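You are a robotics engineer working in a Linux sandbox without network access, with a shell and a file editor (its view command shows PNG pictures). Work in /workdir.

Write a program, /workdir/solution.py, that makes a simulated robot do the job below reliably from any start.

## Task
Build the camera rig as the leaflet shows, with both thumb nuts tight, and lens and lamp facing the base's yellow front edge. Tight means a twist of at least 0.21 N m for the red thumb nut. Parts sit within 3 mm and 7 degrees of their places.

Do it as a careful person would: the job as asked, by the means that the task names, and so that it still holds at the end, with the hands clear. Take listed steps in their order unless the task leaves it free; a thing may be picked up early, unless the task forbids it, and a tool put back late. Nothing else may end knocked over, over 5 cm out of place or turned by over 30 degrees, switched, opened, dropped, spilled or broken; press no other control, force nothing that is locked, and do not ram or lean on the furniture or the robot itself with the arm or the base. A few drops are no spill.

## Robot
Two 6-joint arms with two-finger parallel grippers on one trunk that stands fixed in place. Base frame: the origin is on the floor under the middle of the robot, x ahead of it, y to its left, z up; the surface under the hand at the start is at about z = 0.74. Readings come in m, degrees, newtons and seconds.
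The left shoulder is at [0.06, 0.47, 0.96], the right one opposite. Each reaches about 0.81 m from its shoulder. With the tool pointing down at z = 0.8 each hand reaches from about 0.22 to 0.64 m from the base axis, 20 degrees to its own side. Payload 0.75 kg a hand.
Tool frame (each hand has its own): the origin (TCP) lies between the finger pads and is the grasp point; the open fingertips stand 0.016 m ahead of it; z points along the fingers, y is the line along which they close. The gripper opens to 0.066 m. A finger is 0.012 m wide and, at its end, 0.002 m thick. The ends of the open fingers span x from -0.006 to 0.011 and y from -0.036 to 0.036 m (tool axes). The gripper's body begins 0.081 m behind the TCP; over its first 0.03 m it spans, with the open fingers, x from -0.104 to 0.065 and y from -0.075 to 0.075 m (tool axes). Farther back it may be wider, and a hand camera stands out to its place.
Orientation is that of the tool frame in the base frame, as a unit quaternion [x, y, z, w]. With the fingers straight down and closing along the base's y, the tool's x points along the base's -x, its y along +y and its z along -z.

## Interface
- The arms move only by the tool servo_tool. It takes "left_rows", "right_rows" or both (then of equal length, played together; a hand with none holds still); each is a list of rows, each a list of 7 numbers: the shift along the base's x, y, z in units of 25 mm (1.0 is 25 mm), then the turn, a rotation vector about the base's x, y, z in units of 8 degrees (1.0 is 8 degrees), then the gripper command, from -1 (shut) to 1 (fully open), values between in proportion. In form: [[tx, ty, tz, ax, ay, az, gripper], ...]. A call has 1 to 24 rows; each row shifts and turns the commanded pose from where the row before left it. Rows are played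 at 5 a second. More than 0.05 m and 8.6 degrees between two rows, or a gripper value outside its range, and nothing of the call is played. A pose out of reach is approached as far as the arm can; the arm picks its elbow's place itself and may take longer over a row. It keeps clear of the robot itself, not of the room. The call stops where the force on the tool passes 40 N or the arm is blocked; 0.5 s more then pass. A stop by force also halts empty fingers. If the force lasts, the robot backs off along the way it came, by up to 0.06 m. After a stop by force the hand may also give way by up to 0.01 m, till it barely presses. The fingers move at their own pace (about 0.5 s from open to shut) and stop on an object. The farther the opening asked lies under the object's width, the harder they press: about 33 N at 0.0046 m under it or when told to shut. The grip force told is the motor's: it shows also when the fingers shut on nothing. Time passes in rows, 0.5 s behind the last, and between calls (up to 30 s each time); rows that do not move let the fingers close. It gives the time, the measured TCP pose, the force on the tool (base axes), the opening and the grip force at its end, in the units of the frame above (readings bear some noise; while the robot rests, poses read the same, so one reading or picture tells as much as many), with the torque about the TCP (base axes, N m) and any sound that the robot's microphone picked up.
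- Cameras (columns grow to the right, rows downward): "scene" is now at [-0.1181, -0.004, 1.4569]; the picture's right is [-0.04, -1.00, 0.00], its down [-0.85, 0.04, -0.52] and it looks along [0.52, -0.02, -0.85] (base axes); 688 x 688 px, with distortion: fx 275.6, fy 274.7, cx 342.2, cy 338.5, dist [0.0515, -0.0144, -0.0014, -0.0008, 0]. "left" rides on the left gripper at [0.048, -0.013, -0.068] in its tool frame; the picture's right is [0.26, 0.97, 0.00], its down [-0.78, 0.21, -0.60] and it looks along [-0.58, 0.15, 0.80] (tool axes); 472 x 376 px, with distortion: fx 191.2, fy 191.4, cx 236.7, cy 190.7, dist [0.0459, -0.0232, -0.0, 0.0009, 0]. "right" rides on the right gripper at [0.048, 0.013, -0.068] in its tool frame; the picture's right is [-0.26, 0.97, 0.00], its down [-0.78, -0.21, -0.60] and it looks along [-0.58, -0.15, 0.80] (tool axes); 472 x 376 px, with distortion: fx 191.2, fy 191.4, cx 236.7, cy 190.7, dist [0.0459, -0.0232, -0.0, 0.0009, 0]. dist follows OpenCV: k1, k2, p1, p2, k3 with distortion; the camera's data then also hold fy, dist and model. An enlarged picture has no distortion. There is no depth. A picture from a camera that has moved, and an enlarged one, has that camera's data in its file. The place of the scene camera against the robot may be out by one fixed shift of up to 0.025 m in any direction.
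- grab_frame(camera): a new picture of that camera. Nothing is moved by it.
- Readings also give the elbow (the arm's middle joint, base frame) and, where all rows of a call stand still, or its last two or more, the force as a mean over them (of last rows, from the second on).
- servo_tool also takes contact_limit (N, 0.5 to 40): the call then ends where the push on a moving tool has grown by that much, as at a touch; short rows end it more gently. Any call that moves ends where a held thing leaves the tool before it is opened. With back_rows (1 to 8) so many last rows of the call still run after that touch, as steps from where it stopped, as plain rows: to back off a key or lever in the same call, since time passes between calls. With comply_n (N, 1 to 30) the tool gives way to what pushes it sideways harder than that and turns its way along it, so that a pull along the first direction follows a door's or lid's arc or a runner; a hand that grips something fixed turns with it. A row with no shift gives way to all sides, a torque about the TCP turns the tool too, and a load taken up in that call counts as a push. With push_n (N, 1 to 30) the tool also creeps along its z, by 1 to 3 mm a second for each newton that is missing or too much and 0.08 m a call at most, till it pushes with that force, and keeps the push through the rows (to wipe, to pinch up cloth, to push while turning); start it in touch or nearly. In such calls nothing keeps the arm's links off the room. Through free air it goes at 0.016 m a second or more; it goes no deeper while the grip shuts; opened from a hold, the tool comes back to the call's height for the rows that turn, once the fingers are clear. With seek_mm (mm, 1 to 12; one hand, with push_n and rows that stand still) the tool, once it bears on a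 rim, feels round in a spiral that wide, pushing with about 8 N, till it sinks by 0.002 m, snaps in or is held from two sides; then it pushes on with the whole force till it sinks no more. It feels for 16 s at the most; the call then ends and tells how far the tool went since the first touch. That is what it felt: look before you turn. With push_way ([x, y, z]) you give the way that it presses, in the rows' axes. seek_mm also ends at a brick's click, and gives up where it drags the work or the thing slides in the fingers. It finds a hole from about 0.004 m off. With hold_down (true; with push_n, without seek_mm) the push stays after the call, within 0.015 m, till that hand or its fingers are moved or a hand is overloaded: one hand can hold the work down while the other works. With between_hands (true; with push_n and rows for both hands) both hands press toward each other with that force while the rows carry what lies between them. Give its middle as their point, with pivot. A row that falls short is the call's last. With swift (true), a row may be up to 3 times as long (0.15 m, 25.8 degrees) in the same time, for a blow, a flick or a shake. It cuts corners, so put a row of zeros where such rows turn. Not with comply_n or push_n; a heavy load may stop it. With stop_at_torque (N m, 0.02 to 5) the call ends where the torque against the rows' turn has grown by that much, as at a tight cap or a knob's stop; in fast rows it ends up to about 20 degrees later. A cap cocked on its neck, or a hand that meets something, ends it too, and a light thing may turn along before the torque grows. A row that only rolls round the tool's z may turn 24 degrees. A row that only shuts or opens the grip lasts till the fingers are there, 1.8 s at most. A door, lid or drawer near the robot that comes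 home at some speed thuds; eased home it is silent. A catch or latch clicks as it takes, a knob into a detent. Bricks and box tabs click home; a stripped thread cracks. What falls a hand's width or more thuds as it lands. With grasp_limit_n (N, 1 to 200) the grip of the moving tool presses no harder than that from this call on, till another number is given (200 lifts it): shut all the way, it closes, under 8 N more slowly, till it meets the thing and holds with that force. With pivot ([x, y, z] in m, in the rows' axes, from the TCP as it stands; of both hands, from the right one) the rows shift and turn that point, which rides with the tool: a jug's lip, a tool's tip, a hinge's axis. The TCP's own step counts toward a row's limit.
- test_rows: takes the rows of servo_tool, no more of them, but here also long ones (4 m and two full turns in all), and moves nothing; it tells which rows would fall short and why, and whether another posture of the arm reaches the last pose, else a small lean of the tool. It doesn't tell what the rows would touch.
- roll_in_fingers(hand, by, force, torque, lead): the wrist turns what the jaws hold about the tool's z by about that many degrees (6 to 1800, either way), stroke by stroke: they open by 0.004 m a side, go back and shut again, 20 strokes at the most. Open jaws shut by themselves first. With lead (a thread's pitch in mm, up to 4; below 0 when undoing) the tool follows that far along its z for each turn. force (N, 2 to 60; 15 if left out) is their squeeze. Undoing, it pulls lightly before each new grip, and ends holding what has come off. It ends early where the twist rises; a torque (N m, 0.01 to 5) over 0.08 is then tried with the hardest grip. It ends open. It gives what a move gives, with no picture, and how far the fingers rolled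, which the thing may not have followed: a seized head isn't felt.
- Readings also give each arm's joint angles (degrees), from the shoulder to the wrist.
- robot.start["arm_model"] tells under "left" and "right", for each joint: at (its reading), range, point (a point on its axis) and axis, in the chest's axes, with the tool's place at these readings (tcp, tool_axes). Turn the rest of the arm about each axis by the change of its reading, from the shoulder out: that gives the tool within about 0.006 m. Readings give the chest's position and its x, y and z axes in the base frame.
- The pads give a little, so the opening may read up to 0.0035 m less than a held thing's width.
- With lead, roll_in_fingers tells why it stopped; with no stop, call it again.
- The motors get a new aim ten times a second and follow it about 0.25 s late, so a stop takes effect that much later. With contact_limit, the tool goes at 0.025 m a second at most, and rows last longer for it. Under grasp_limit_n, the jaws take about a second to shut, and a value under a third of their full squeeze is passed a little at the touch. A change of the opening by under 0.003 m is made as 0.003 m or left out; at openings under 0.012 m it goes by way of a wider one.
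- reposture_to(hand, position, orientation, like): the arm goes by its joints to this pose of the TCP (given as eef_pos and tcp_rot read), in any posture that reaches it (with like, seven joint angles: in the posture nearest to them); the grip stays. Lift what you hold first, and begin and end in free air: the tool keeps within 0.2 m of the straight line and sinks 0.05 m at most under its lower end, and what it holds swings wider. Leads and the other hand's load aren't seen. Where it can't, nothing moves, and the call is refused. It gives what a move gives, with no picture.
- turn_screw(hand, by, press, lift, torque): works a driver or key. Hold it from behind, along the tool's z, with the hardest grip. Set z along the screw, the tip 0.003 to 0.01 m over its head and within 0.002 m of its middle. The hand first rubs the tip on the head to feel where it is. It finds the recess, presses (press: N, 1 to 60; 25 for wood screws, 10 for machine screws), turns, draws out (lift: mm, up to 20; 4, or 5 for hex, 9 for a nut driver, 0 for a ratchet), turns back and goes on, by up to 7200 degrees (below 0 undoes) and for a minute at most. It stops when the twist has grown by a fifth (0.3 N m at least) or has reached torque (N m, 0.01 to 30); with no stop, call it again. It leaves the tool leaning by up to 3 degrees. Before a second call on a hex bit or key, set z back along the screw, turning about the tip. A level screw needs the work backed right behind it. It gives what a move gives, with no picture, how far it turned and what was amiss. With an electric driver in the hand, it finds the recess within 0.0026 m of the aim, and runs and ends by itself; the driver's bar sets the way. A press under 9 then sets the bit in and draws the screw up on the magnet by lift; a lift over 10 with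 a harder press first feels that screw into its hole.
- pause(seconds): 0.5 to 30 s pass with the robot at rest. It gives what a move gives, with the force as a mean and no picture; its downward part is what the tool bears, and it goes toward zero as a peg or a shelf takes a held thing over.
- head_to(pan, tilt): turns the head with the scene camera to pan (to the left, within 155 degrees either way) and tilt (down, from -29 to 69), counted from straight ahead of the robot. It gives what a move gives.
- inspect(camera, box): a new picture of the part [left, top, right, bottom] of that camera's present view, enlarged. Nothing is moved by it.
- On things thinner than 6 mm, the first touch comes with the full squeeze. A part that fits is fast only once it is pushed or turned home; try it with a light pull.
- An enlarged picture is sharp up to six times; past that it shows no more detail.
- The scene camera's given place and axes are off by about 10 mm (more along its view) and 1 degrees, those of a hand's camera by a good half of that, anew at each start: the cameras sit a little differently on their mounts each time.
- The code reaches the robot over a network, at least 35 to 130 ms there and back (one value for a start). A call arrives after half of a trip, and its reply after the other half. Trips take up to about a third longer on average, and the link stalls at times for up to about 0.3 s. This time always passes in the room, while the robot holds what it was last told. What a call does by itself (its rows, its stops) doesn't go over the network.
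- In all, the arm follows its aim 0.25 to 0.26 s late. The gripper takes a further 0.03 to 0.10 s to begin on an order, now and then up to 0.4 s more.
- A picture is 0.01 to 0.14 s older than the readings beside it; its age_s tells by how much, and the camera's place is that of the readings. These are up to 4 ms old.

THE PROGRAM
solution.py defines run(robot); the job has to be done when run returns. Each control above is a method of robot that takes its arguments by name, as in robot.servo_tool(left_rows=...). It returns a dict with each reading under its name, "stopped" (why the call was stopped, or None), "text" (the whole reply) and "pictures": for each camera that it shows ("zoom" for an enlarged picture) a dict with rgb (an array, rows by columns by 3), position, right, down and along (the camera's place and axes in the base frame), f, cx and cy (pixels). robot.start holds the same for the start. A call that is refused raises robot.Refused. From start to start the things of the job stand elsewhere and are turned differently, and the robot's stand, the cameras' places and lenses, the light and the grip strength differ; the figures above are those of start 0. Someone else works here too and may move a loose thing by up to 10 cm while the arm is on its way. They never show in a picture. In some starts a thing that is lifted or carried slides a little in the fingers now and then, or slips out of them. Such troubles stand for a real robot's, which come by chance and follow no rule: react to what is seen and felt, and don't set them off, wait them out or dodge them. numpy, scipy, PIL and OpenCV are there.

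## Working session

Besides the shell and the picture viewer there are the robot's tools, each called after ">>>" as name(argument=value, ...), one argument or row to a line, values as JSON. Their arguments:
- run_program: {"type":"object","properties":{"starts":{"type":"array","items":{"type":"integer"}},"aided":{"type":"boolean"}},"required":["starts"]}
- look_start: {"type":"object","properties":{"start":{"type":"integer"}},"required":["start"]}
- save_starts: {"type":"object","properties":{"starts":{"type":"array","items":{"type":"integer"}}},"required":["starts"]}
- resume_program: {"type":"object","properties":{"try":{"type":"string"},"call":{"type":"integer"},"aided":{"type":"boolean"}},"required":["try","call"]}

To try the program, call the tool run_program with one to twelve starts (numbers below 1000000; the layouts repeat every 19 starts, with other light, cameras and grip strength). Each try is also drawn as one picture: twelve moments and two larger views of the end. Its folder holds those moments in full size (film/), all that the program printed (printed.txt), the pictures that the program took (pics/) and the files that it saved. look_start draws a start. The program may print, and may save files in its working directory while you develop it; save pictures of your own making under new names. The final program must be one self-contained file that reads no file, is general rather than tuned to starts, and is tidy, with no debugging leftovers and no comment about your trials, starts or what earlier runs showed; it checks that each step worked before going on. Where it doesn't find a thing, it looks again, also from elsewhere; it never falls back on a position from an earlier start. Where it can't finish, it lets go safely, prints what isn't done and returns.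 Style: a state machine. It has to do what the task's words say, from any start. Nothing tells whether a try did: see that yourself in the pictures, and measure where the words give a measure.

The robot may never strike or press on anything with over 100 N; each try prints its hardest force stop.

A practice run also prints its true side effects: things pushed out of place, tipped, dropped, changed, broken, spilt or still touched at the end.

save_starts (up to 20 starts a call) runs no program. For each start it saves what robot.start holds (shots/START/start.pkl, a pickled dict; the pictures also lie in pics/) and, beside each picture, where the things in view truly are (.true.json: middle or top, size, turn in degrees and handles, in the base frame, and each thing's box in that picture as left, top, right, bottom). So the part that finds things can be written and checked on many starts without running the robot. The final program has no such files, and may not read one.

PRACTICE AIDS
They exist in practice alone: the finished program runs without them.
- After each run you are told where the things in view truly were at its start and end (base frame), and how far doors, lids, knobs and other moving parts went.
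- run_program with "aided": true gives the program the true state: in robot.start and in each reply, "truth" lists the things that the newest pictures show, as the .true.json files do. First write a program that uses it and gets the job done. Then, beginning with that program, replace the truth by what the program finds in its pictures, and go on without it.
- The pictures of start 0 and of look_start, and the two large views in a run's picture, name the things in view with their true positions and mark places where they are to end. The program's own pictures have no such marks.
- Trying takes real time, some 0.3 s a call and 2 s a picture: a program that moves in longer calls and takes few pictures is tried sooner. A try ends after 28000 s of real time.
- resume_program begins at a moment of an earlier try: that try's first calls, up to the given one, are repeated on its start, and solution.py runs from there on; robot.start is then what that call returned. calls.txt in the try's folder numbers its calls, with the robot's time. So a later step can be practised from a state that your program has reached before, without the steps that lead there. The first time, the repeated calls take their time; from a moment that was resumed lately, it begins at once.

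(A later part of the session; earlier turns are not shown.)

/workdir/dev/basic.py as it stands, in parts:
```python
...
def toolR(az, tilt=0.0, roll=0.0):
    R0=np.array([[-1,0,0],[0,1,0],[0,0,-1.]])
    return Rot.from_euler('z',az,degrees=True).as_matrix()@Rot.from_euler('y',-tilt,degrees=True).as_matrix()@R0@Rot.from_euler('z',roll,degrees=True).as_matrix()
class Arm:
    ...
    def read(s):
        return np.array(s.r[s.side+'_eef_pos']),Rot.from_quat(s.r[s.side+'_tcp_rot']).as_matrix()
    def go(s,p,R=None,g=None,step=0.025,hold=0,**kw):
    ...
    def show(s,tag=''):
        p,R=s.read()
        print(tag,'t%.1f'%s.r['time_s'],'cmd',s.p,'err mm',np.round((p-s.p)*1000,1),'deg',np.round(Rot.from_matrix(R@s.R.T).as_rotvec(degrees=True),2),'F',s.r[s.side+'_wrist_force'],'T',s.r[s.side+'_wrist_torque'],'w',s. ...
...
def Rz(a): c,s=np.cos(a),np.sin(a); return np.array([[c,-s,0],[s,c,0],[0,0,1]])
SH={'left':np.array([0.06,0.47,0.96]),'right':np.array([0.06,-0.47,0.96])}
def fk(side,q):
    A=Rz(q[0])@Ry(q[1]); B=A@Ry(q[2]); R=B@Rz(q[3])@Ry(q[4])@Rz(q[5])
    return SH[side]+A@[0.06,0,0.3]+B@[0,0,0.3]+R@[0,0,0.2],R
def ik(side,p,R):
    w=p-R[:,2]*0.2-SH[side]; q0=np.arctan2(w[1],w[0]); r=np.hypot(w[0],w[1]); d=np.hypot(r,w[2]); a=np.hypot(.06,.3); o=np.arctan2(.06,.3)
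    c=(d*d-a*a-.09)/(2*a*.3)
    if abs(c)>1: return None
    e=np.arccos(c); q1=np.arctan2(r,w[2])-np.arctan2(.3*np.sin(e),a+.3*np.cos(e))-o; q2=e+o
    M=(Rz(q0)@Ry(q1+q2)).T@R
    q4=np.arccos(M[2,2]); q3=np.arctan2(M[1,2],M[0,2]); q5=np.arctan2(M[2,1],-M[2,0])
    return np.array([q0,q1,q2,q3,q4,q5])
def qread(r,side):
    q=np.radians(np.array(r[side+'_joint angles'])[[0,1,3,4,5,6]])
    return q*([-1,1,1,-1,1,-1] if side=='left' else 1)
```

```bash
cd /workdir; cat > dev/plot.py <<'EOF'
import numpy as np, cv2
def scatter(panels, fn, cols=3, size=300):
    rows=(len(panels)+cols-1)//cols
    W=np.full((rows*size,cols*size,3),255,np.uint8)
    C=[(255,0,0),(0,0,255),(0,150,0),(0,150,200),(150,0,150),(0,0,0)]
    for i,(title,sets,lim) in enumerate(panels):
        ox,oy=(i%cols)*size,(i//cols)*size
        f=lambda x,y:(int(ox+(x-lim[0])/(lim[1]-lim[0])*size),int(oy+size-(y-lim[2])/(lim[3]-lim[2])*size))
        cv2.line(W,f(lim[0],0),f(lim[1],0),(200,200,200)); cv2.line(W,f(0,lim[2]),f(0,lim[3]),(200,200,200))
        cv2.rectangle(W,(ox,oy),(ox+size,oy+size),(0,0,0))
        for k,(x,y) in enumerate(sets):
            for a,b in zip(x,y):
                if lim[0]<a<lim[1] and lim[2]<b<lim[3]: cv2.circle(W,f(a,b),2,C[k%6],-1)
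        cv2.putText(W,title+' '+str(lim),(ox+4,oy+14),0,0.4,(0,0,0))
    cv2.imwrite(fn,W)
EOF
cat > dev/an1.py <<'EOF'
import sys; sys.path.insert(0,'dev')
from basic import *; from plot import scatter
pan=[]
for st in (1,2):
  log=pickle.load(open(f'runs/004_start{st}/log.pkl','rb'))
  for s in ['right']:
    qc=np.degrees([l['q'][s] for l in log])
    f=lambda r: np.degrees(ik(s,np.array(r[s+'_eef_pos']),Rot.from_quat(r[s+'_tcp_rot']).as_matrix()))
    qr=np.array([f(l['r']) for l in log]); qj=np.degrees([qread(l['r'],s) for l in log])
    print('ik-vs-read',(qr-qj).mean(0),(qr-qj).std(0))
    for i,l in enumerate(log):
        if l['r2'] and i<40: print('pause',l['hold'],qr[i]-qc[i],f(l['r2'])-qr[i])
    hold=np.array([l['hold'] for l in log])[1:]
    x=qc[1:]-qr[:-1]; y=qc[1:]-qr[1:]
    for j in range(6): pan.append((f's{st} J{j}',[(x[hold==h,j],y[hold==h,j]) for h in (0,2,6)],(-4,4,-1.5,1.5)))
scatter(pan,'pics/a.png',cols=3)
EOF
python3 dev/an1.py
```

```text
ik-vs-read [ 0.0024 -0.1224  0.1243  0.0005 -0.0287  0.0462] [0.0373 0.0441 0.0649 0.0789 0.0806 0.0941]
pause 6 [-0.0838 -0.4974 -0.0999  0.7958  0.5715 -0.6112] [-0.0208  0.004   0.1999  0.3834 -0.2085 -0.0041]
pause 0 [-0.612   0.3356  0.7025  0.7079 -0.2816 -0.1275] [ 0.0133 -0.1282  0.15    0.2598  0.0218 -0.17  ]
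pause 6 [-0.7874 -0.4732  0.0387  0.8588  0.2192 -0.3427] [ 0.0066  0.0446  0.0084  0.0372  0.0557 -0.0029]
pause 0 [-0.118   0.2601  0.1549  1.1221  0.3111 -0.8004] [-0.0202  0.0196 -0.0337  0.0338  0.1235 -0.0349]
pause 0 [-0.2305  0.3875  0.3621  1.1175  0.2656 -0.6779] [-0.0287 -0.0509  0.0255  0.0287  0.1377 -0.0358]
ik-vs-read [-0.0052 -0.1201  0.1091  0.0022 -0.0271  0.0356] [0.0435 0.0427 0.0679 0.087  0.0747 0.1008]
pause 6 [-0.4298  0.4232 -0.0136  1.1116  0.4375 -1.0351] [ 0.0049 -0.0529  0.0437  0.      0.0091  0.0051]
pause 0 [-1.0057  1.0349 -0.7253  0.9765  0.6232 -0.4217] [ 0.1424 -0.0374  0.0768 -0.0753  0.0958  0.0568]
pause 6 [-0.5851 -0.3597 -0.5711  0.9159  0.9183 -0.0144] [-0.0519  0.0091  0.0681  0.153  -0.0011 -0.0919]
pause 0 [-0.1854  0.3962 -0.5217  1.3144  1.045  -0.5978] [ 0.0034 -0.0428  0.0704 -0.0016 -0.0304 -0.139 ]
pause 0 [-0.2255  0.4366 -0.092   1.0214  0.8092 -0.6146] [-0.0767 -0.0876  0.1296  0.2351 -0.095  -0.168 ]
```

View /workdir/pics/a.png

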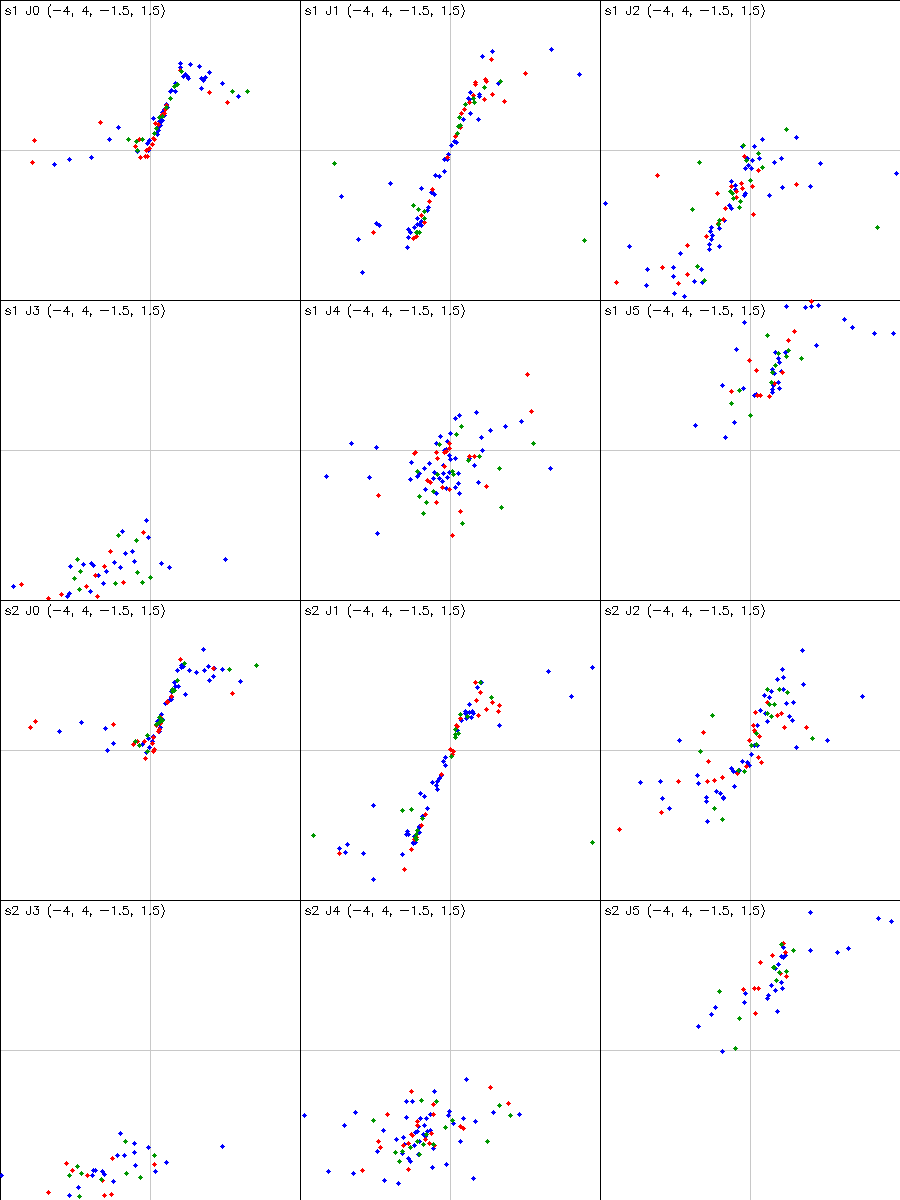

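```bash
cd /workdir; cat > dev/an2.py <<'EOF'
import sys; sys.path.insert(0,'dev')
from basic import *; from plot import scatter
pan=[]
for st in (1,2):
  log=pickle.load(open(f'runs/004_start{st}/log.pkl','rb'))
  st0=pickle.load(open(f'shots/{st}/start.pkl','rb'))
  for s in ['right','left']:
    print(st0[s+'_tcp_rot'],st0[s+'_eef_pos'],st0[s+'_joint angles'])
    ep=[];er=[]
    for l in log:
        p,R=fk(s,l['q'][s]); r=l['r']
        ep.append((np.array(r[s+'_eef_pos'])-p)*1000); er.append(Rot.from_matrix(Rot.from_quat(r[s+'_tcp_rot']).as_matrix()@R.T).as_rotvec(degrees=True))
    ep=np.array(ep);er=np.array(er);t=np.arange(len(log))
    pan.append((f's{st} {s} pos',[(t,ep[:,j]) for j in range(3)],(-1,91,-12,12)))
    pan.append((f's{st} {s} rot',[(t,er[:,j]) for j in range(3)],(-1,91,-2.5,2.5)))
scatter(pan,'pics/a.png',cols=4)
EOF
python3 dev/an2.py
```

```text
[-0.002, 1.0, -0.007, -0.007] [0.3305, -0.1242, 1.0437] [51.9, 16.7, 0.0, 70.7, 0.2, 93.7, 51.6]
[0.001, 1.0, 0.01, -0.005] [0.272, 0.1012, 1.0715] [60.1, 14.3, 0.0, 68.9, 0.0, 98.0, 60.0]
[-0.003, 1.0, -0.009, -0.006] [0.3461, -0.0653, 0.9829] [54.7, 29.6, 0.0, 62.1, 0.0, 89.6, 54.3]
[0.002, 1.0, 0.007, -0.008] [0.3623, 0.2072, 0.9928] [41.0, 9.8, 0.0, 90.4, 0.0, 81.0, 40.7]
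```

View /workdir/pics/a.png

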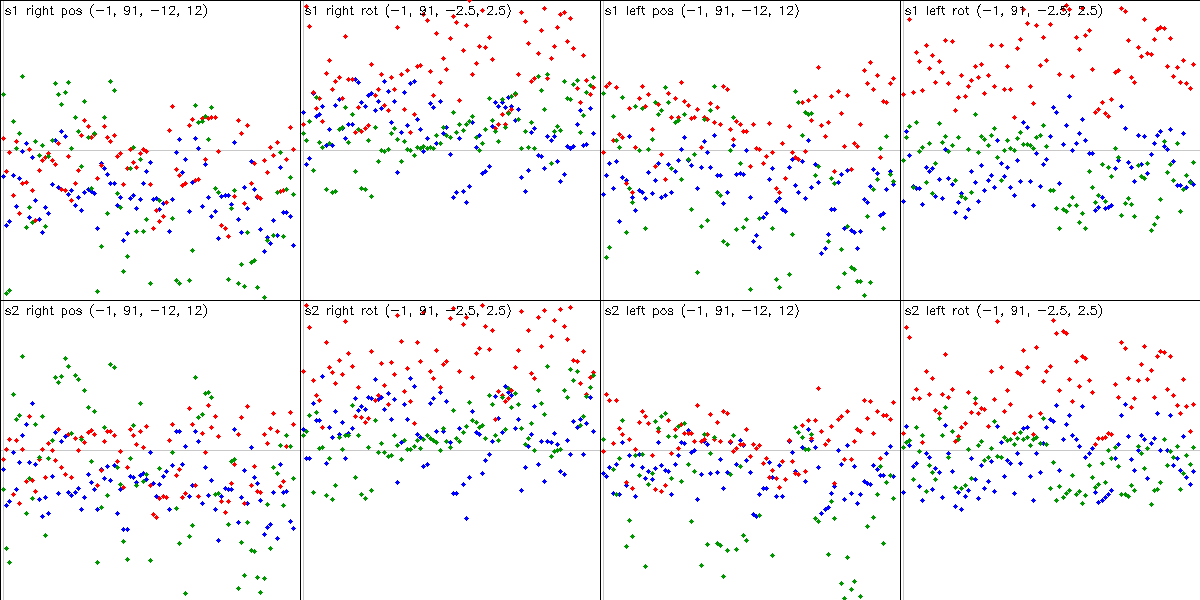

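```bash
cd /workdir
cat >> dev/basic.py <<'EOF'
import cv2
def project(pic,P):
    P=np.atleast_2d(P)-pic['position']; x=P@pic['right']/(P@pic['along']); y=P@pic['down']/(P@pic['along'])
    k=pic.get('dist',np.zeros(5)); r2=x*x+y*y; g=1+k[0]*r2+k[1]*r2*r2
    return np.c_[pic['f']*x*g+pic['cx'],pic.get('fy',pic['f'])*y*g+pic['cy']]
CAM={'left':np.array([0.048,-0.013,-0.068]),'right':np.array([0.048,0.013,-0.068])}
EOF
cat dev/basic.py > solution.py; cat >> solution.py <<'EOF'
def run(robot):
    A={s:Arm(robot,s) for s in SH}
    A['right'].go([0.3,-0.4,1.05],toolR(0)); A['left'].go([0.3,0.4,1.05],toolR(0))
    truth=robot.grab_frame(camera='scene')['truth']
    shots=[]
    for t in truth:
        if 'block' in t['name'] or 'leaflet' in t['name']: continue
        c=np.array(t['centre']); s='left' if c[1]>0.08 else 'right'; a=A[s]
        az=np.degrees(np.arctan2(c[1]-SH[s][1],c[0]-SH[s][0])); rad=np.linalg.norm(t['size'])/2
        for daz,tilt in ((0,0),(-35,30),(35,30)):
            R=toolR(az+daz,tilt); d=0.2 if rad<0.07 else 0.3
            look=R@np.array([-0.15,0,0.99])
            p=c-look*d-R@CAM[s]
            p[2]=max(p[2],0.895)
            q=ik(s,p,R)
            while q is None or q[2]<0.45:
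                v=p-SH[s]; v[2]=0; p=p-v/np.linalg.norm(v)*0.01; q=ik(s,p,R)
            a.go(p,R,hold=2)
            r=robot.grab_frame(camera=s); pic=r['pictures'][s]
            u=project(pic,c)[0]; h=191*(rad+0.018)/np.linalg.norm(c-pic['position'])*1.15
            box=[max(0,u[0]-h*1.25),max(0,u[1]-h),min(472,u[0]+h*1.25),min(376,u[1]+h)]
            z=robot.inspect(camera=s,box=[int(b) for b in box])['pictures']['zoom']
            shots.append(dict(name=t['name'],side=s,full=pic,zoom=z,read=a.read(),q=a.r[s+'_joint angles']))
        a.go(a.p+[0,0,0.04])
        if 'base' in t['name']: a.go([0.3,-0.4,1.0],toolR(0))
    pickle.dump((truth,shots),open('log.pkl','wb'))
EOF
```

```text
(no output)
```

>>> run_program(
  starts=[9,11],
  aided=true,
)

```text
start 9: the program ran to its end; ended at 160 s after 154 calls; force stops 0; side effects: none; picture: runs/005_start9/film.png
truly, at the start (base frame, m): camera rig base middle [0.43, -0.018, 0.755], turned -118.0 degrees; square post middle [0.502, 0.268, 0.798], turned -95.0 degrees; square post middle [0.495, 0.198, 0.798], turned -95.0 degrees; blue cross bar middle [0.419, 0.351, 0.767], turned -5.0 degrees; camera cradle middle [0.56, -0.269, 0.767], turned -100.0 degrees; small camera middle [0.471, -0.26, 0.783], turned -80.0 degrees; small video lamp middle [0.422, 0.275, 0.783], turned -95.0 degrees; amber lamp filter middle [0.416, 0.211, 0.775], turned -95.0 degrees; stick microphone middle [0.536, -0.402, 0.787], turned -100.0 degrees; yellow windscreen middle [0.454, -0.378, 0.78], turned -100.0 degrees; green battery pack middle [0.381, -0.304, 0.772], turned -112.0 degrees; red thumb nut middle [0.337, 0.283, 0.767], turned -95.0 degrees; red thumb nut middle [0.331, 0.216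, 0.767], turned -95.0 degrees; first gear tray middle [0.412, 0.276, 0.75], turned -95.0 degrees; second gear tray middle [0.46, -0.318, 0.75], turned -100.0 degrees
truly, at the end (base frame, m): camera rig base middle [0.43, -0.018, 0.755], turned -118.0 degrees; square post middle [0.502, 0.268, 0.798], turned -95.0 degrees; square post middle [0.495, 0.198, 0.798], turned -95.0 degrees; blue cross bar middle [0.419, 0.351, 0.767], turned -5.0 degrees; camera cradle middle [0.56, -0.269, 0.767], turned -100.0 degrees; small camera middle [0.471, -0.26, 0.783], turned -80.0 degrees; small video lamp middle [0.422, 0.275, 0.783], turned -95.0 degrees; amber lamp filter middle [0.416, 0.211, 0.775], turned -95.0 degrees; stick microphone middle [0.536, -0.402, 0.787], turned -100.0 degrees; yellow windscreen middle [0.454, -0.378, 0.78], turned -100.0 degrees; green battery pack middle [0.381, -0.304, 0.772], turned -112.0 degrees; red thumb nut middle [0.337, 0.283, 0.767], turned -95.0 degrees; red thumb nut middle [0.331, 0.216, 0.767], turned -95.0 degrees; second gear tray middle [0.46, -0.318, 0.75], turned -100.0 degrees; first gear tray middle [0.412, 0.276, 0.75], turned -95.0 degrees; letter r block middle [0.594, 0.505, 0.753], turned -176.0 degrees

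start 11: the program ran to its end; ended at 153 s after 154 calls; force stops 0; side effects: none; picture: runs/005_start11/film.png
truly, at the start (base frame, m): camera rig base middle [0.448, 0.022, 0.755], turned 164.0 degrees; square post middle [0.528, 0.322, 0.798], turned -86.0 degrees; square post middle [0.533, 0.252, 0.798], turned -86.0 degrees; blue cross bar middle [0.432, 0.39, 0.767], turned 4.0 degrees; camera cradle middle [0.492, -0.141, 0.754], turned 176.0 degrees; small camera middle [0.414, -0.245, 0.783], turned -68.0 degrees; small video lamp middle [0.448, 0.316, 0.783], turned -86.0 degrees; amber lamp filter middle [0.453, 0.251, 0.775], turned -86.0 degrees; stick microphone middle [0.61, -0.361, 0.751], turned 91.0 degrees; yellow windscreen middle [0.423, -0.363, 0.78], turned -88.0 degrees; green battery pack middle [0.336, -0.307, 0.772], turned -100.0 degrees; red thumb nut middle [0.363, 0.309, 0.767], turned -86.0 degrees; red thumb nut middle [0.368, 0.241, 0.767], turned -86.0 degrees; first gear tray middle [0.438, 0.315, 0.75], turned -86.0 degrees; second gear tray middle [0.415, -0.304, 0.75], turned -88.0 degrees
truly, at the end (base frame, m): camera rig base middle [0.448, 0.022, 0.755], turned 164.0 degrees; square post middle [0.528, 0.322, 0.798], turned -86.0 degrees; square post middle [0.533, 0.252, 0.798], turned -86.0 degrees; blue cross bar middle [0.432, 0.39, 0.767], turned 4.0 degrees; camera cradle middle [0.492, -0.141, 0.754], turned 176.0 degrees; small camera middle [0.414, -0.245, 0.783], turned -68.0 degrees; small video lamp middle [0.448, 0.316, 0.783], turned -86.0 degrees; amber lamp filter middle [0.453, 0.251, 0.775], turned -86.0 degrees; stick microphone middle [0.61, -0.361, 0.751],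 turned 91.0 degrees; yellow windscreen middle [0.423, -0.363, 0.78], turned -88.0 degrees; green battery pack middle [0.336, -0.307, 0.772], turned -100.0 degrees; red thumb nut middle [0.363, 0.309, 0.767], turned -86.0 degrees; red thumb nut middle [0.368, 0.241, 0.767], turned -86.0 degrees; first gear tray middle [0.438, 0.315, 0.75], turned -86.0 degrees; second gear tray middle [0.415, -0.304, 0.75], turned -88.0 degrees; letter p block middle [0.532, 0.533, 0.753], turned -98.0 degrees
```

```bash
cd /workdir; cat > dev/mont.py <<'EOF'
import numpy as np, cv2
def montage(ims, fn, cols=3, labels=None, size=None):
    if size: ims=[cv2.resize(m,size,interpolation=cv2.INTER_AREA) for m in ims]
    h=max(m.shape[0] for m in ims); w=max(m.shape[1] for m in ims); rows=(len(ims)+cols-1)//cols
    W=np.zeros((rows*h,cols*w,3),np.uint8)
    for i,m in enumerate(ims):
        y,x=(i//cols)*h,(i%cols)*w
        W[y:y+m.shape[0],x:x+m.shape[1]]=m
        if labels: cv2.putText(W,str(labels[i]),(x+4,y+14),0,0.5,(255,0,255),1)
    cv2.imwrite(fn,W[:,:,::-1])
EOF
python3 - <<'EOF'
import sys,pickle; sys.path.insert(0,'dev')
from mont import *
t,s=pickle.load(open('runs/005_start9/log.pkl','rb'))
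print([(i,x['name']) for i,x in enumerate(s)][::3])
g=lambda im:(255*(im/255.)**0.7).astype('uint8')
def pick(s,names): return [g(x['zoom']['rgb']) for x in s if any(n in x['name'] for n in names)]
montage(pick(s,['lamp','cradle']),'pics/a.png')
t,s=pickle.load(open('runs/005_start11/log.pkl','rb'))
montage(pick(s,['cradle','micro','small camera']),'pics/b.png')
EOF
```

```text
[(0, 'camera rig base'), (3, 'square post'), (6, 'square post'), (9, 'blue cross bar'), (12, 'camera cradle'), (15, 'small camera'), (18, 'small video lamp'), (21, 'amber lamp filter'), (24, 'stick microphone'), (27, 'yellow windscreen'), (30, 'green battery pack'), (33, 'red thumb nut'), (36, 'red thumb nut'), (39, 'first gear tray'), (42, 'second gear tray')]
```

View /workdir/pics/a.png

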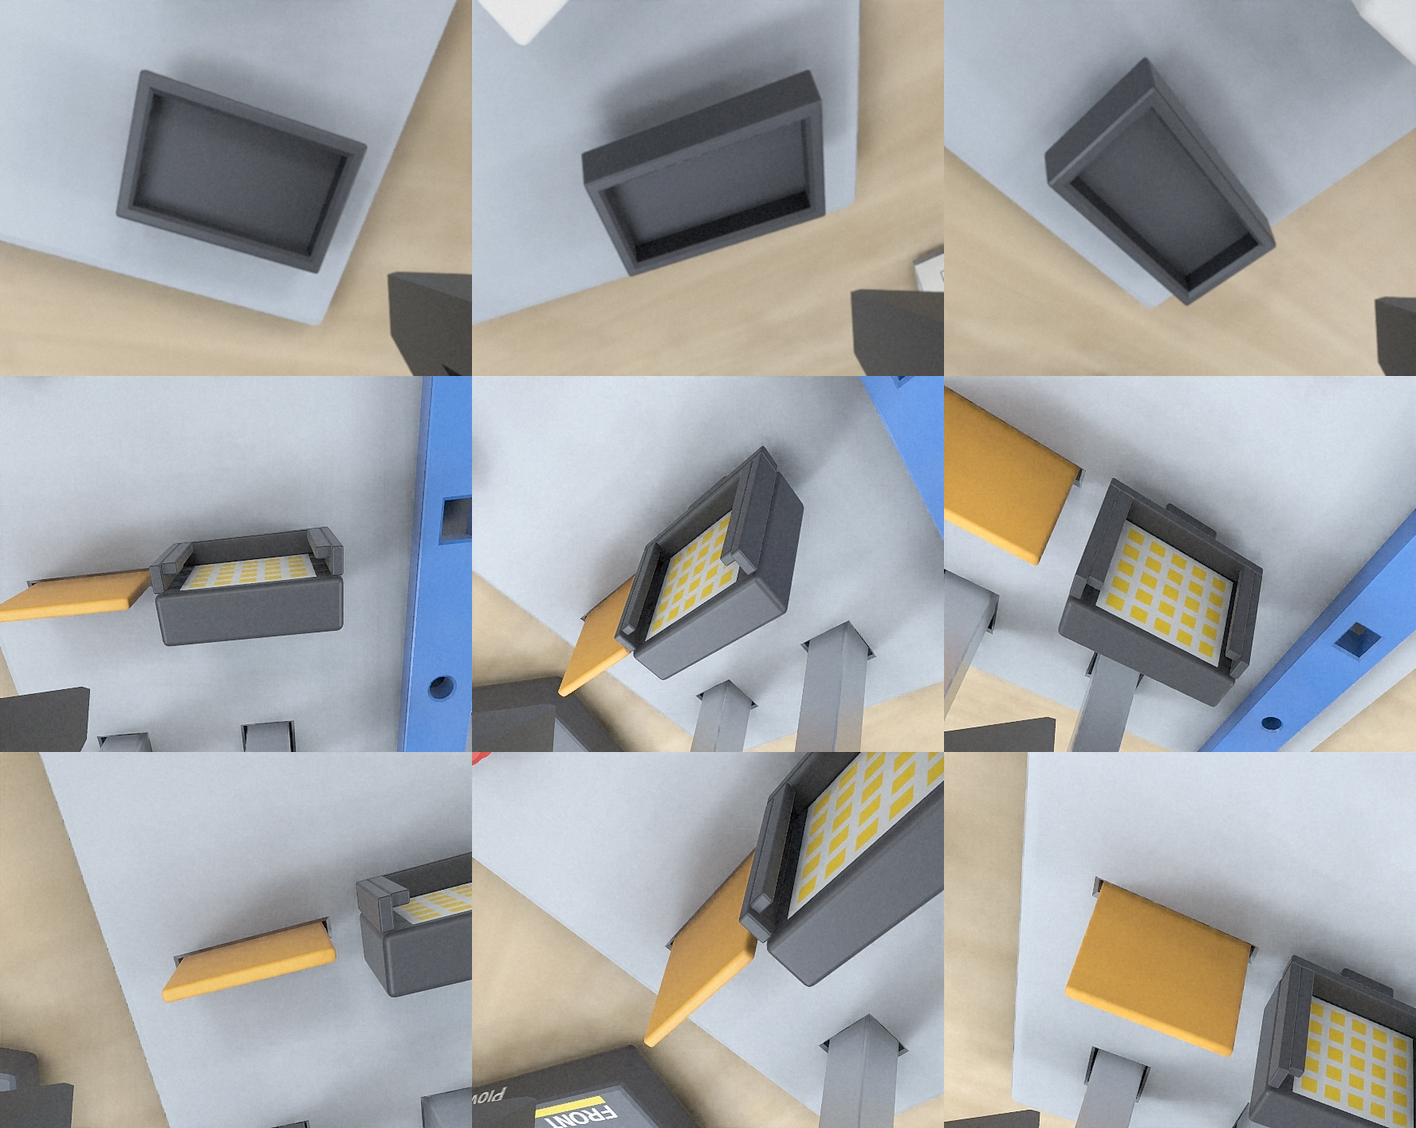

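View /workdir/pics/b.png

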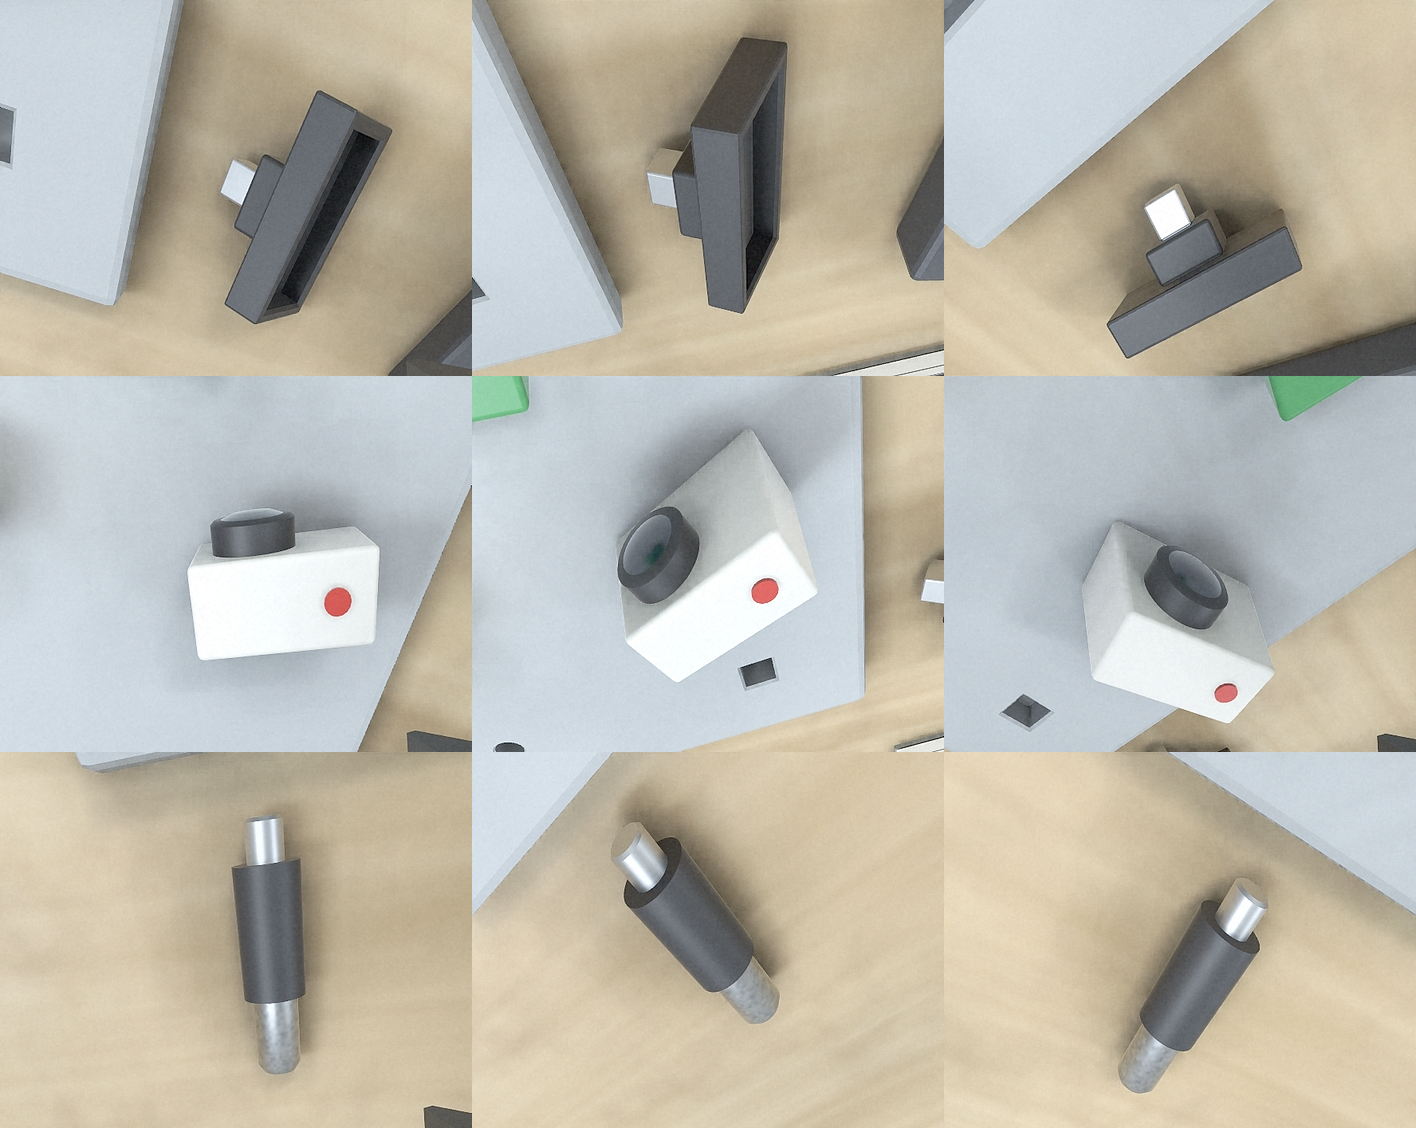

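```bash
cd /workdir; python3 - <<'EOF'
import sys,pickle; sys.path.insert(0,'dev')
from mont import *
t,s=pickle.load(open('runs/005_start9/log.pkl','rb'))
g=lambda im:(255*(im/255.)**0.7).astype('uint8')
montage([g(s[i]['zoom']['rgb']) for i in (0,1,2,3,4,9,27,28,30,33,34,31)],'pics/a.png')
EOF
```

```text
(no output)
```

View /workdir/pics/a.png

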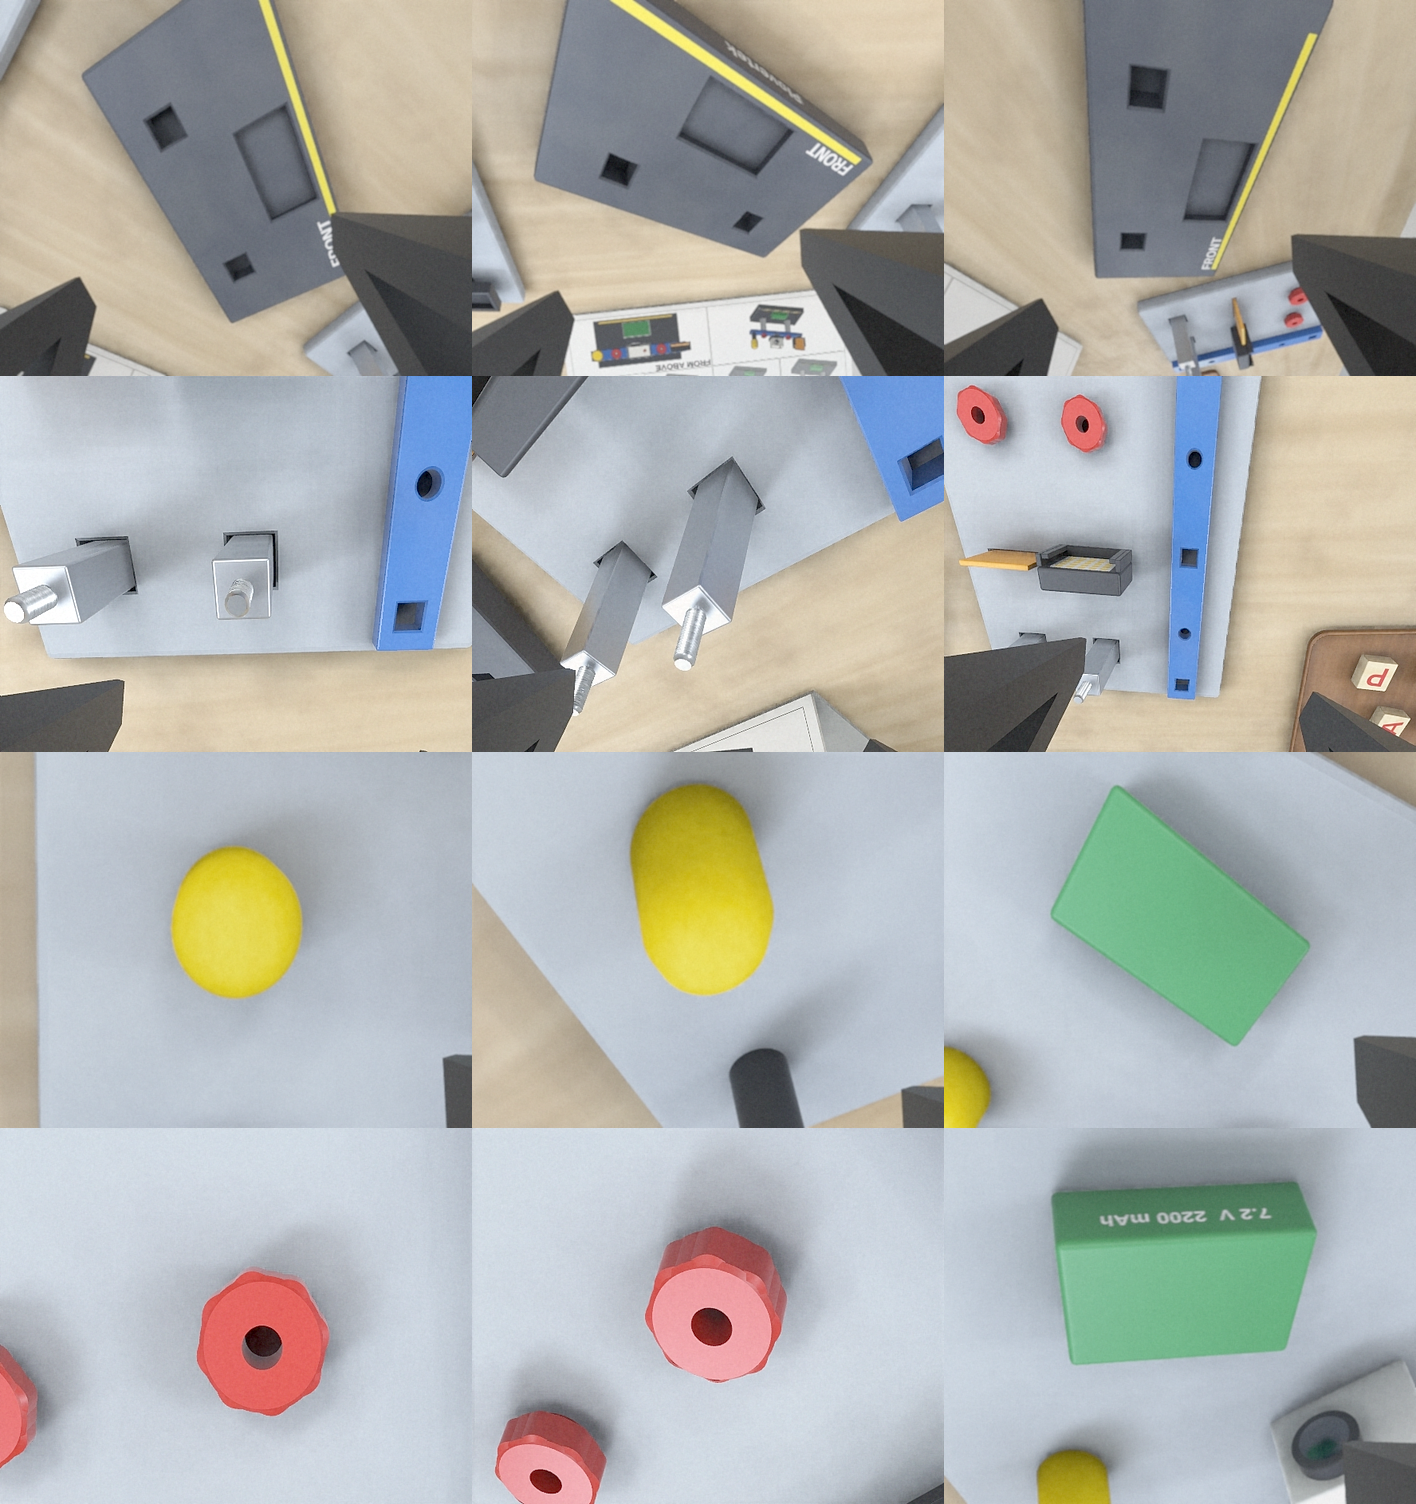

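```bash
cd /workdir
cat dev/basic.py > solution.py; cat >> solution.py <<'EOF'
def run(robot):
    out=open('out.txt','w'); import sys; sys.stdout=out
    A={s:Arm(robot,s) for s in SH}; L=[]
    R,Lf=A['right'],A['left']
    R.go([0.40,-0.12,0.98],toolR(0)); Lf.go([0.40,0.2,1.0],toolR(-60,35))
    for g in (1,0.5,0,-0.5,-1):
        R.go(R.p,g=g,hold=5); Lf.go(Lf.p,g=g,hold=5)
        for s in A: L.append(dict(side=s,w=A[s].r[s+'_width'],pic=robot.grab_frame(camera=s)['pictures'][s]))
    Lf.go(Lf.p,g=1,hold=3); R.go(R.p,g=0.5,hold=3)
    O=[]
    Lf.go([0.40,0.12,1.03],toolR(-90,60))
    for az in (0,45,90,135,180):
        R.go([0.40,-0.12,0.98],toolR(az),hold=2)
        pic=robot.grab_frame(camera='left')['pictures']['left']
        u=project(pic,R.p+[0,0,0.06])[0]; h=85
        z=robot.inspect(camera='left',box=[int(max(0,u[0]-h*1.25)),int(max(0,u[1]-h)),int(u[0]+h*1.25),int(u[1]+h)])['pictures']['zoom']
        O.append(dict(full=pic,zoom=z,read=R.read(),w=R.r['right_width']))
    pickle.dump((L,O),open('log.pkl','wb'))
    Lf.go([0.3,0.4,1.05],toolR(0))
    t=[t for t in robot.grab_frame(camera='scene')['truth'] if 'base' in t['name']][0]
    c=np.array(t['centre'])+Rz(np.radians(t['yaw']))@[0,-0.03,0]
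    R.go([c[0],c[1],0.82],toolR(40,20),g=-1,hold=3); R.show()
    for k in range(14):
        R.go(R.p+[0,0,-0.005]); R.show('down')
        if R.r['right_wrist_force'][2]>8: break
    R.go(R.p+[0,0,0.01]); R.show('up')
    for k in range(6):
        R.go(R.p+[-0.02,0,0],step=0.007); R.show('drag')
        print([(t['centre'],t['yaw']) for t in robot.grab_frame(camera='scene')['truth'] if 'base' in t['name']])
    R.go(R.p+[0.005,0,0.1]); out.flush()
EOF
```

```text
(no output)
```

>>> run_program(
  starts=[2],
  aided=true,
)

```text
start 2: the program ran to its end; ended at 71 s after 68 calls; force stops 0; side effects: none; picture: runs/006_start2/film.png
truly, at the start (base frame, m): camera rig base middle [0.522, -0.005, 0.755], turned -93.0 degrees; square post middle [0.584, 0.264, 0.798], turned -92.0 degrees; square post middle [0.581, 0.194, 0.798], turned -92.0 degrees; blue cross bar middle [0.496, 0.342, 0.767], turned -2.0 degrees; camera cradle middle [0.605, -0.17, 0.754], turned 153.0 degrees; small camera middle [0.505, -0.242, 0.783], turned -87.0 degrees; small video lamp middle [0.504, 0.266, 0.783], turned -92.0 degrees; amber lamp filter middle [0.502, 0.201, 0.775], turned -92.0 degrees; stick microphone middle [0.434, -0.461, 0.751], turned 163.0 degrees; yellow windscreen middle [0.474, -0.357, 0.78], turned -107.0 degrees; green battery pack middle [0.41, -0.274, 0.772], turned -119.0 degrees; red thumb nut middle [0.419, 0.269, 0.767], turned -92.0 degrees; red thumb nut middle [0.417, 0.201, 0.767], turned -92.0 degrees; first gear tray middle [0.494, 0.267, 0.75], turned -92.0 degrees; second gear tray middle [0.487, -0.298, 0.75], turned -107.0 degrees
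truly, at the end (base frame, m): camera rig base middle [0.495, -0.011, 0.755], turned -95.0 degrees; square post middle [0.584, 0.264, 0.798], turned -92.0 degrees; square post middle [0.581, 0.194, 0.798], turned -92.0 degrees; blue cross bar middle [0.496, 0.342, 0.767], turned -2.0 degrees; camera cradle middle [0.605, -0.17, 0.754], turned 153.0 degrees; small camera middle [0.505, -0.242, 0.783], turned -87.0 degrees; small video lamp middle [0.504, 0.266, 0.783], turned -92.0 degrees; amber lamp filter middle [0.502, 0.201, 0.775], turned -92.0 degrees; stick microphone middle [0.434, -0.461, 0.751], turned 163.0 degrees; yellow windscreen middle [0.474, -0.357, 0.78], turned -107.0 degrees; green battery pack middle [0.41, -0.274, 0.772], turned -119.0 degrees; red thumb nut middle [0.419, 0.269, 0.767], turned -92.0 degrees; red thumb nut middle [0.417, 0.201, 0.767], turned -92.0 degrees; second gear tray middle [0.487, -0.298, 0.75], turned -107.0 degrees; first gear tray middle [0.494, 0.267, 0.75], turned -92.0 degrees; camera rig leaflet middle [0.796, 0.018, 0.873], turned -97.0 degrees
```

```bash
cd /workdir; cut -c1-150 runs/006_start2/out.txt; python3 - <<'EOF'
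import sys,pickle; sys.path.insert(0,'dev')
from mont import *
L,O=pickle.load(open('runs/006_start2/log.pkl','rb'))
g=lambda im:(255*(im/255.)**0.6).astype('uint8')
print([l['w'] for l in L])
montage([g(L[i]['pic']['rgb']) for i in (1,5,9,0)]+[g(o['zoom']['rgb']) for o in O],'pics/a.png')
EOF
```

```text
 t51.4 cmd [ 0.492  -0.0034  0.82  ] err mm [-0.4 -4.6 -2.2] deg [-0.05  1.21  0.35] F [-3.5, -4.8, 1.5] T [-0.08, 0.08, 0.06] w 0.0 q [47.4, 54.3, 0.
down t52.2 cmd [ 0.492  -0.0034  0.815 ] err mm [ 0.9 -2.9  2.5] deg [0.42 0.89 0.41] F [0.7, -0.5, 1.0] T [-0.05, 0.09, -0.01] w 0.0 q [47.5, 54.3, 0
down t53.0 cmd [ 0.492  -0.0034  0.81  ] err mm [ 1.  -2.6  2.9] deg [0.46 0.78 0.41] F [-0.2, -1.4, 1.0] T [-0.08, 0.05, 0.04] w 0.0 q [47.5, 54.8, 0
down t53.8 cmd [ 0.492  -0.0034  0.805 ] err mm [ 1.4 -2.   2.5] deg [0.57 0.82 0.42] F [0.7, -0.9, 1.2] T [-0.03, 0.06, 0.03] w 0.0 q [47.5, 55.4, 0.
down t54.6 cmd [ 0.492  -0.0034  0.8   ] err mm [ 1.  -2.4  3.5] deg [0.57 0.82 0.42] F [1.2, 1.7, 1.5] T [-0.07, 0.03, 0.03] w 0.0 q [47.5, 55.5, 0.0
down t55.5 cmd [ 0.492  -0.0034  0.795 ] err mm [ 0.6 -2.5  2.5] deg [0.46 0.78 0.41] F [0.1, -0.8, 2.0] T [-0.01, 0.03, 0.06] w 0.0 q [47.5, 56.1, 0.
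down t56.3 cmd [ 0.492  -0.0034  0.79  ] err mm [ 1.1 -2.   4.1] deg [0.61 0.71 0.42] F [1.0, 0.2, 1.2] T [-0.07, 0.05, 0.0] w 0.0 q [47.5, 56.4, 0.0,
down t57.1 cmd [ 0.492  -0.0034  0.785 ] err mm [ 0.6 -2.5  4.2] deg [0.61 0.71 0.42] F [-0.6, 1.0, 1.6] T [-0.05, 0.09, 0.05] w 0.0 q [47.5, 56.7, 0.
down t57.9 cmd [ 0.492  -0.0034  0.78  ] err mm [-0.  -2.7  3.1] deg [0.42 0.89 0.41] F [0.5, -1.2, 2.1] T [-0.1, 0.04, 0.03] w 0.0 q [47.5, 57.3, 0.0
down t58.7 cmd [ 0.492  -0.0034  0.775 ] err mm [ 0.5 -2.5  4.1] deg [0.61 0.71 0.42] F [1.0, 1.0, 2.3] T [-0.06, 0.08, 0.07] w 0.0 q [47.5, 57.6, 0.0
down t59.5 cmd [ 0.492  -0.0034  0.77  ] err mm [ 0.5 -2.   6.6] deg [0.61 0.71 0.42] F [-1.4, -3.1, 5.4] T [-0.09, 0.13, 0.02] w 0.0 q [47.5, 57.9, 0
down t60.3 cmd [ 0.492  -0.0034  0.765 ] err mm [ 1.5 -0.8 11.8] deg [0.94 0.45 0.47] F [-2.8, -2.8, 8.1] T [-0.15, 0.17, 0.06] w 0.0 q [47.5, 57.9, 0
up t61.1 cmd [ 0.492  -0.0034  0.775 ] err mm [ 1.4 -0.9  1.8] deg [0.88 0.31 0.45] F [1.5, 0.4, 3.3] T [0.12, -0.06, -0.02] w 0.0 q [47.5, 57.9, 0.0,
drag t62.4 cmd [ 0.472  -0.0034  0.775 ] err mm [10.1 -6.8  2. ] deg [ 0.91  0.24 -0.29] F [7.2, 6.6, 2.8] T [-0.06, 0.08, 0.06] w 0.0 q [48.2, 54.9, 
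[([0.522, -0.005, 0.755], -93.0)]
drag t63.7 cmd [ 0.452  -0.0034  0.775 ] err mm [ 20.5 -11.1   3.5] deg [ 1.38 -0.26 -1.24] F [16.1, 10.7, -0.6] T [0.01, 0.02, -0.07] w 0.0 q [48.7, 
[([0.521, -0.005, 0.755], -93.0)]
drag t65.0 cmd [ 0.432  -0.0034  0.775 ] err mm [ 30.6 -16.3   6.1] deg [ 1.47 -0.81 -1.99] F [16.7, 9.6, -0.1] T [-0.01, -0.06, -0.06] w 0.0 q [49.4,
[([0.513, -0.009, 0.755], -92.0)]
drag t66.3 cmd [ 0.412  -0.0034  0.775 ] err mm [ 39.4 -22.3   9.4] deg [ 1.49 -1.12 -2.86] F [16.8, 5.8, 1.1] T [0.07, -0.14, 0.01] w 0.0 q [50.1, 47
[([0.503, -0.011, 0.755], -93.0)]
drag t67.7 cmd [ 0.392  -0.0034  0.775 ] err mm [ 40.7 -22.8  12.1] deg [ 1.31 -1.3  -2.91] F [8.5, 1.7, 3.3] T [0.08, 0.35, 0.22] w 0.0 q [51.7, 44.6
[([0.495, -0.011, 0.755], -95.0)]
drag t69.0 cmd [ 0.372  -0.0034  0.775 ] err mm [ -1.2  -6.2 -10.1] deg [-0.87  1.42  0.33] F [4.5, 6.0, -3.2] T [-0.06, 0.06, 0.02] w 0.0 q [57.8, 44
[([0.495, -0.011, 0.755], -95.0)]
[0.0659, 0.0659, 0.05, 0.05, 0.0329, 0.0329, 0.0159, 0.017, 0.0, 0.0]
```

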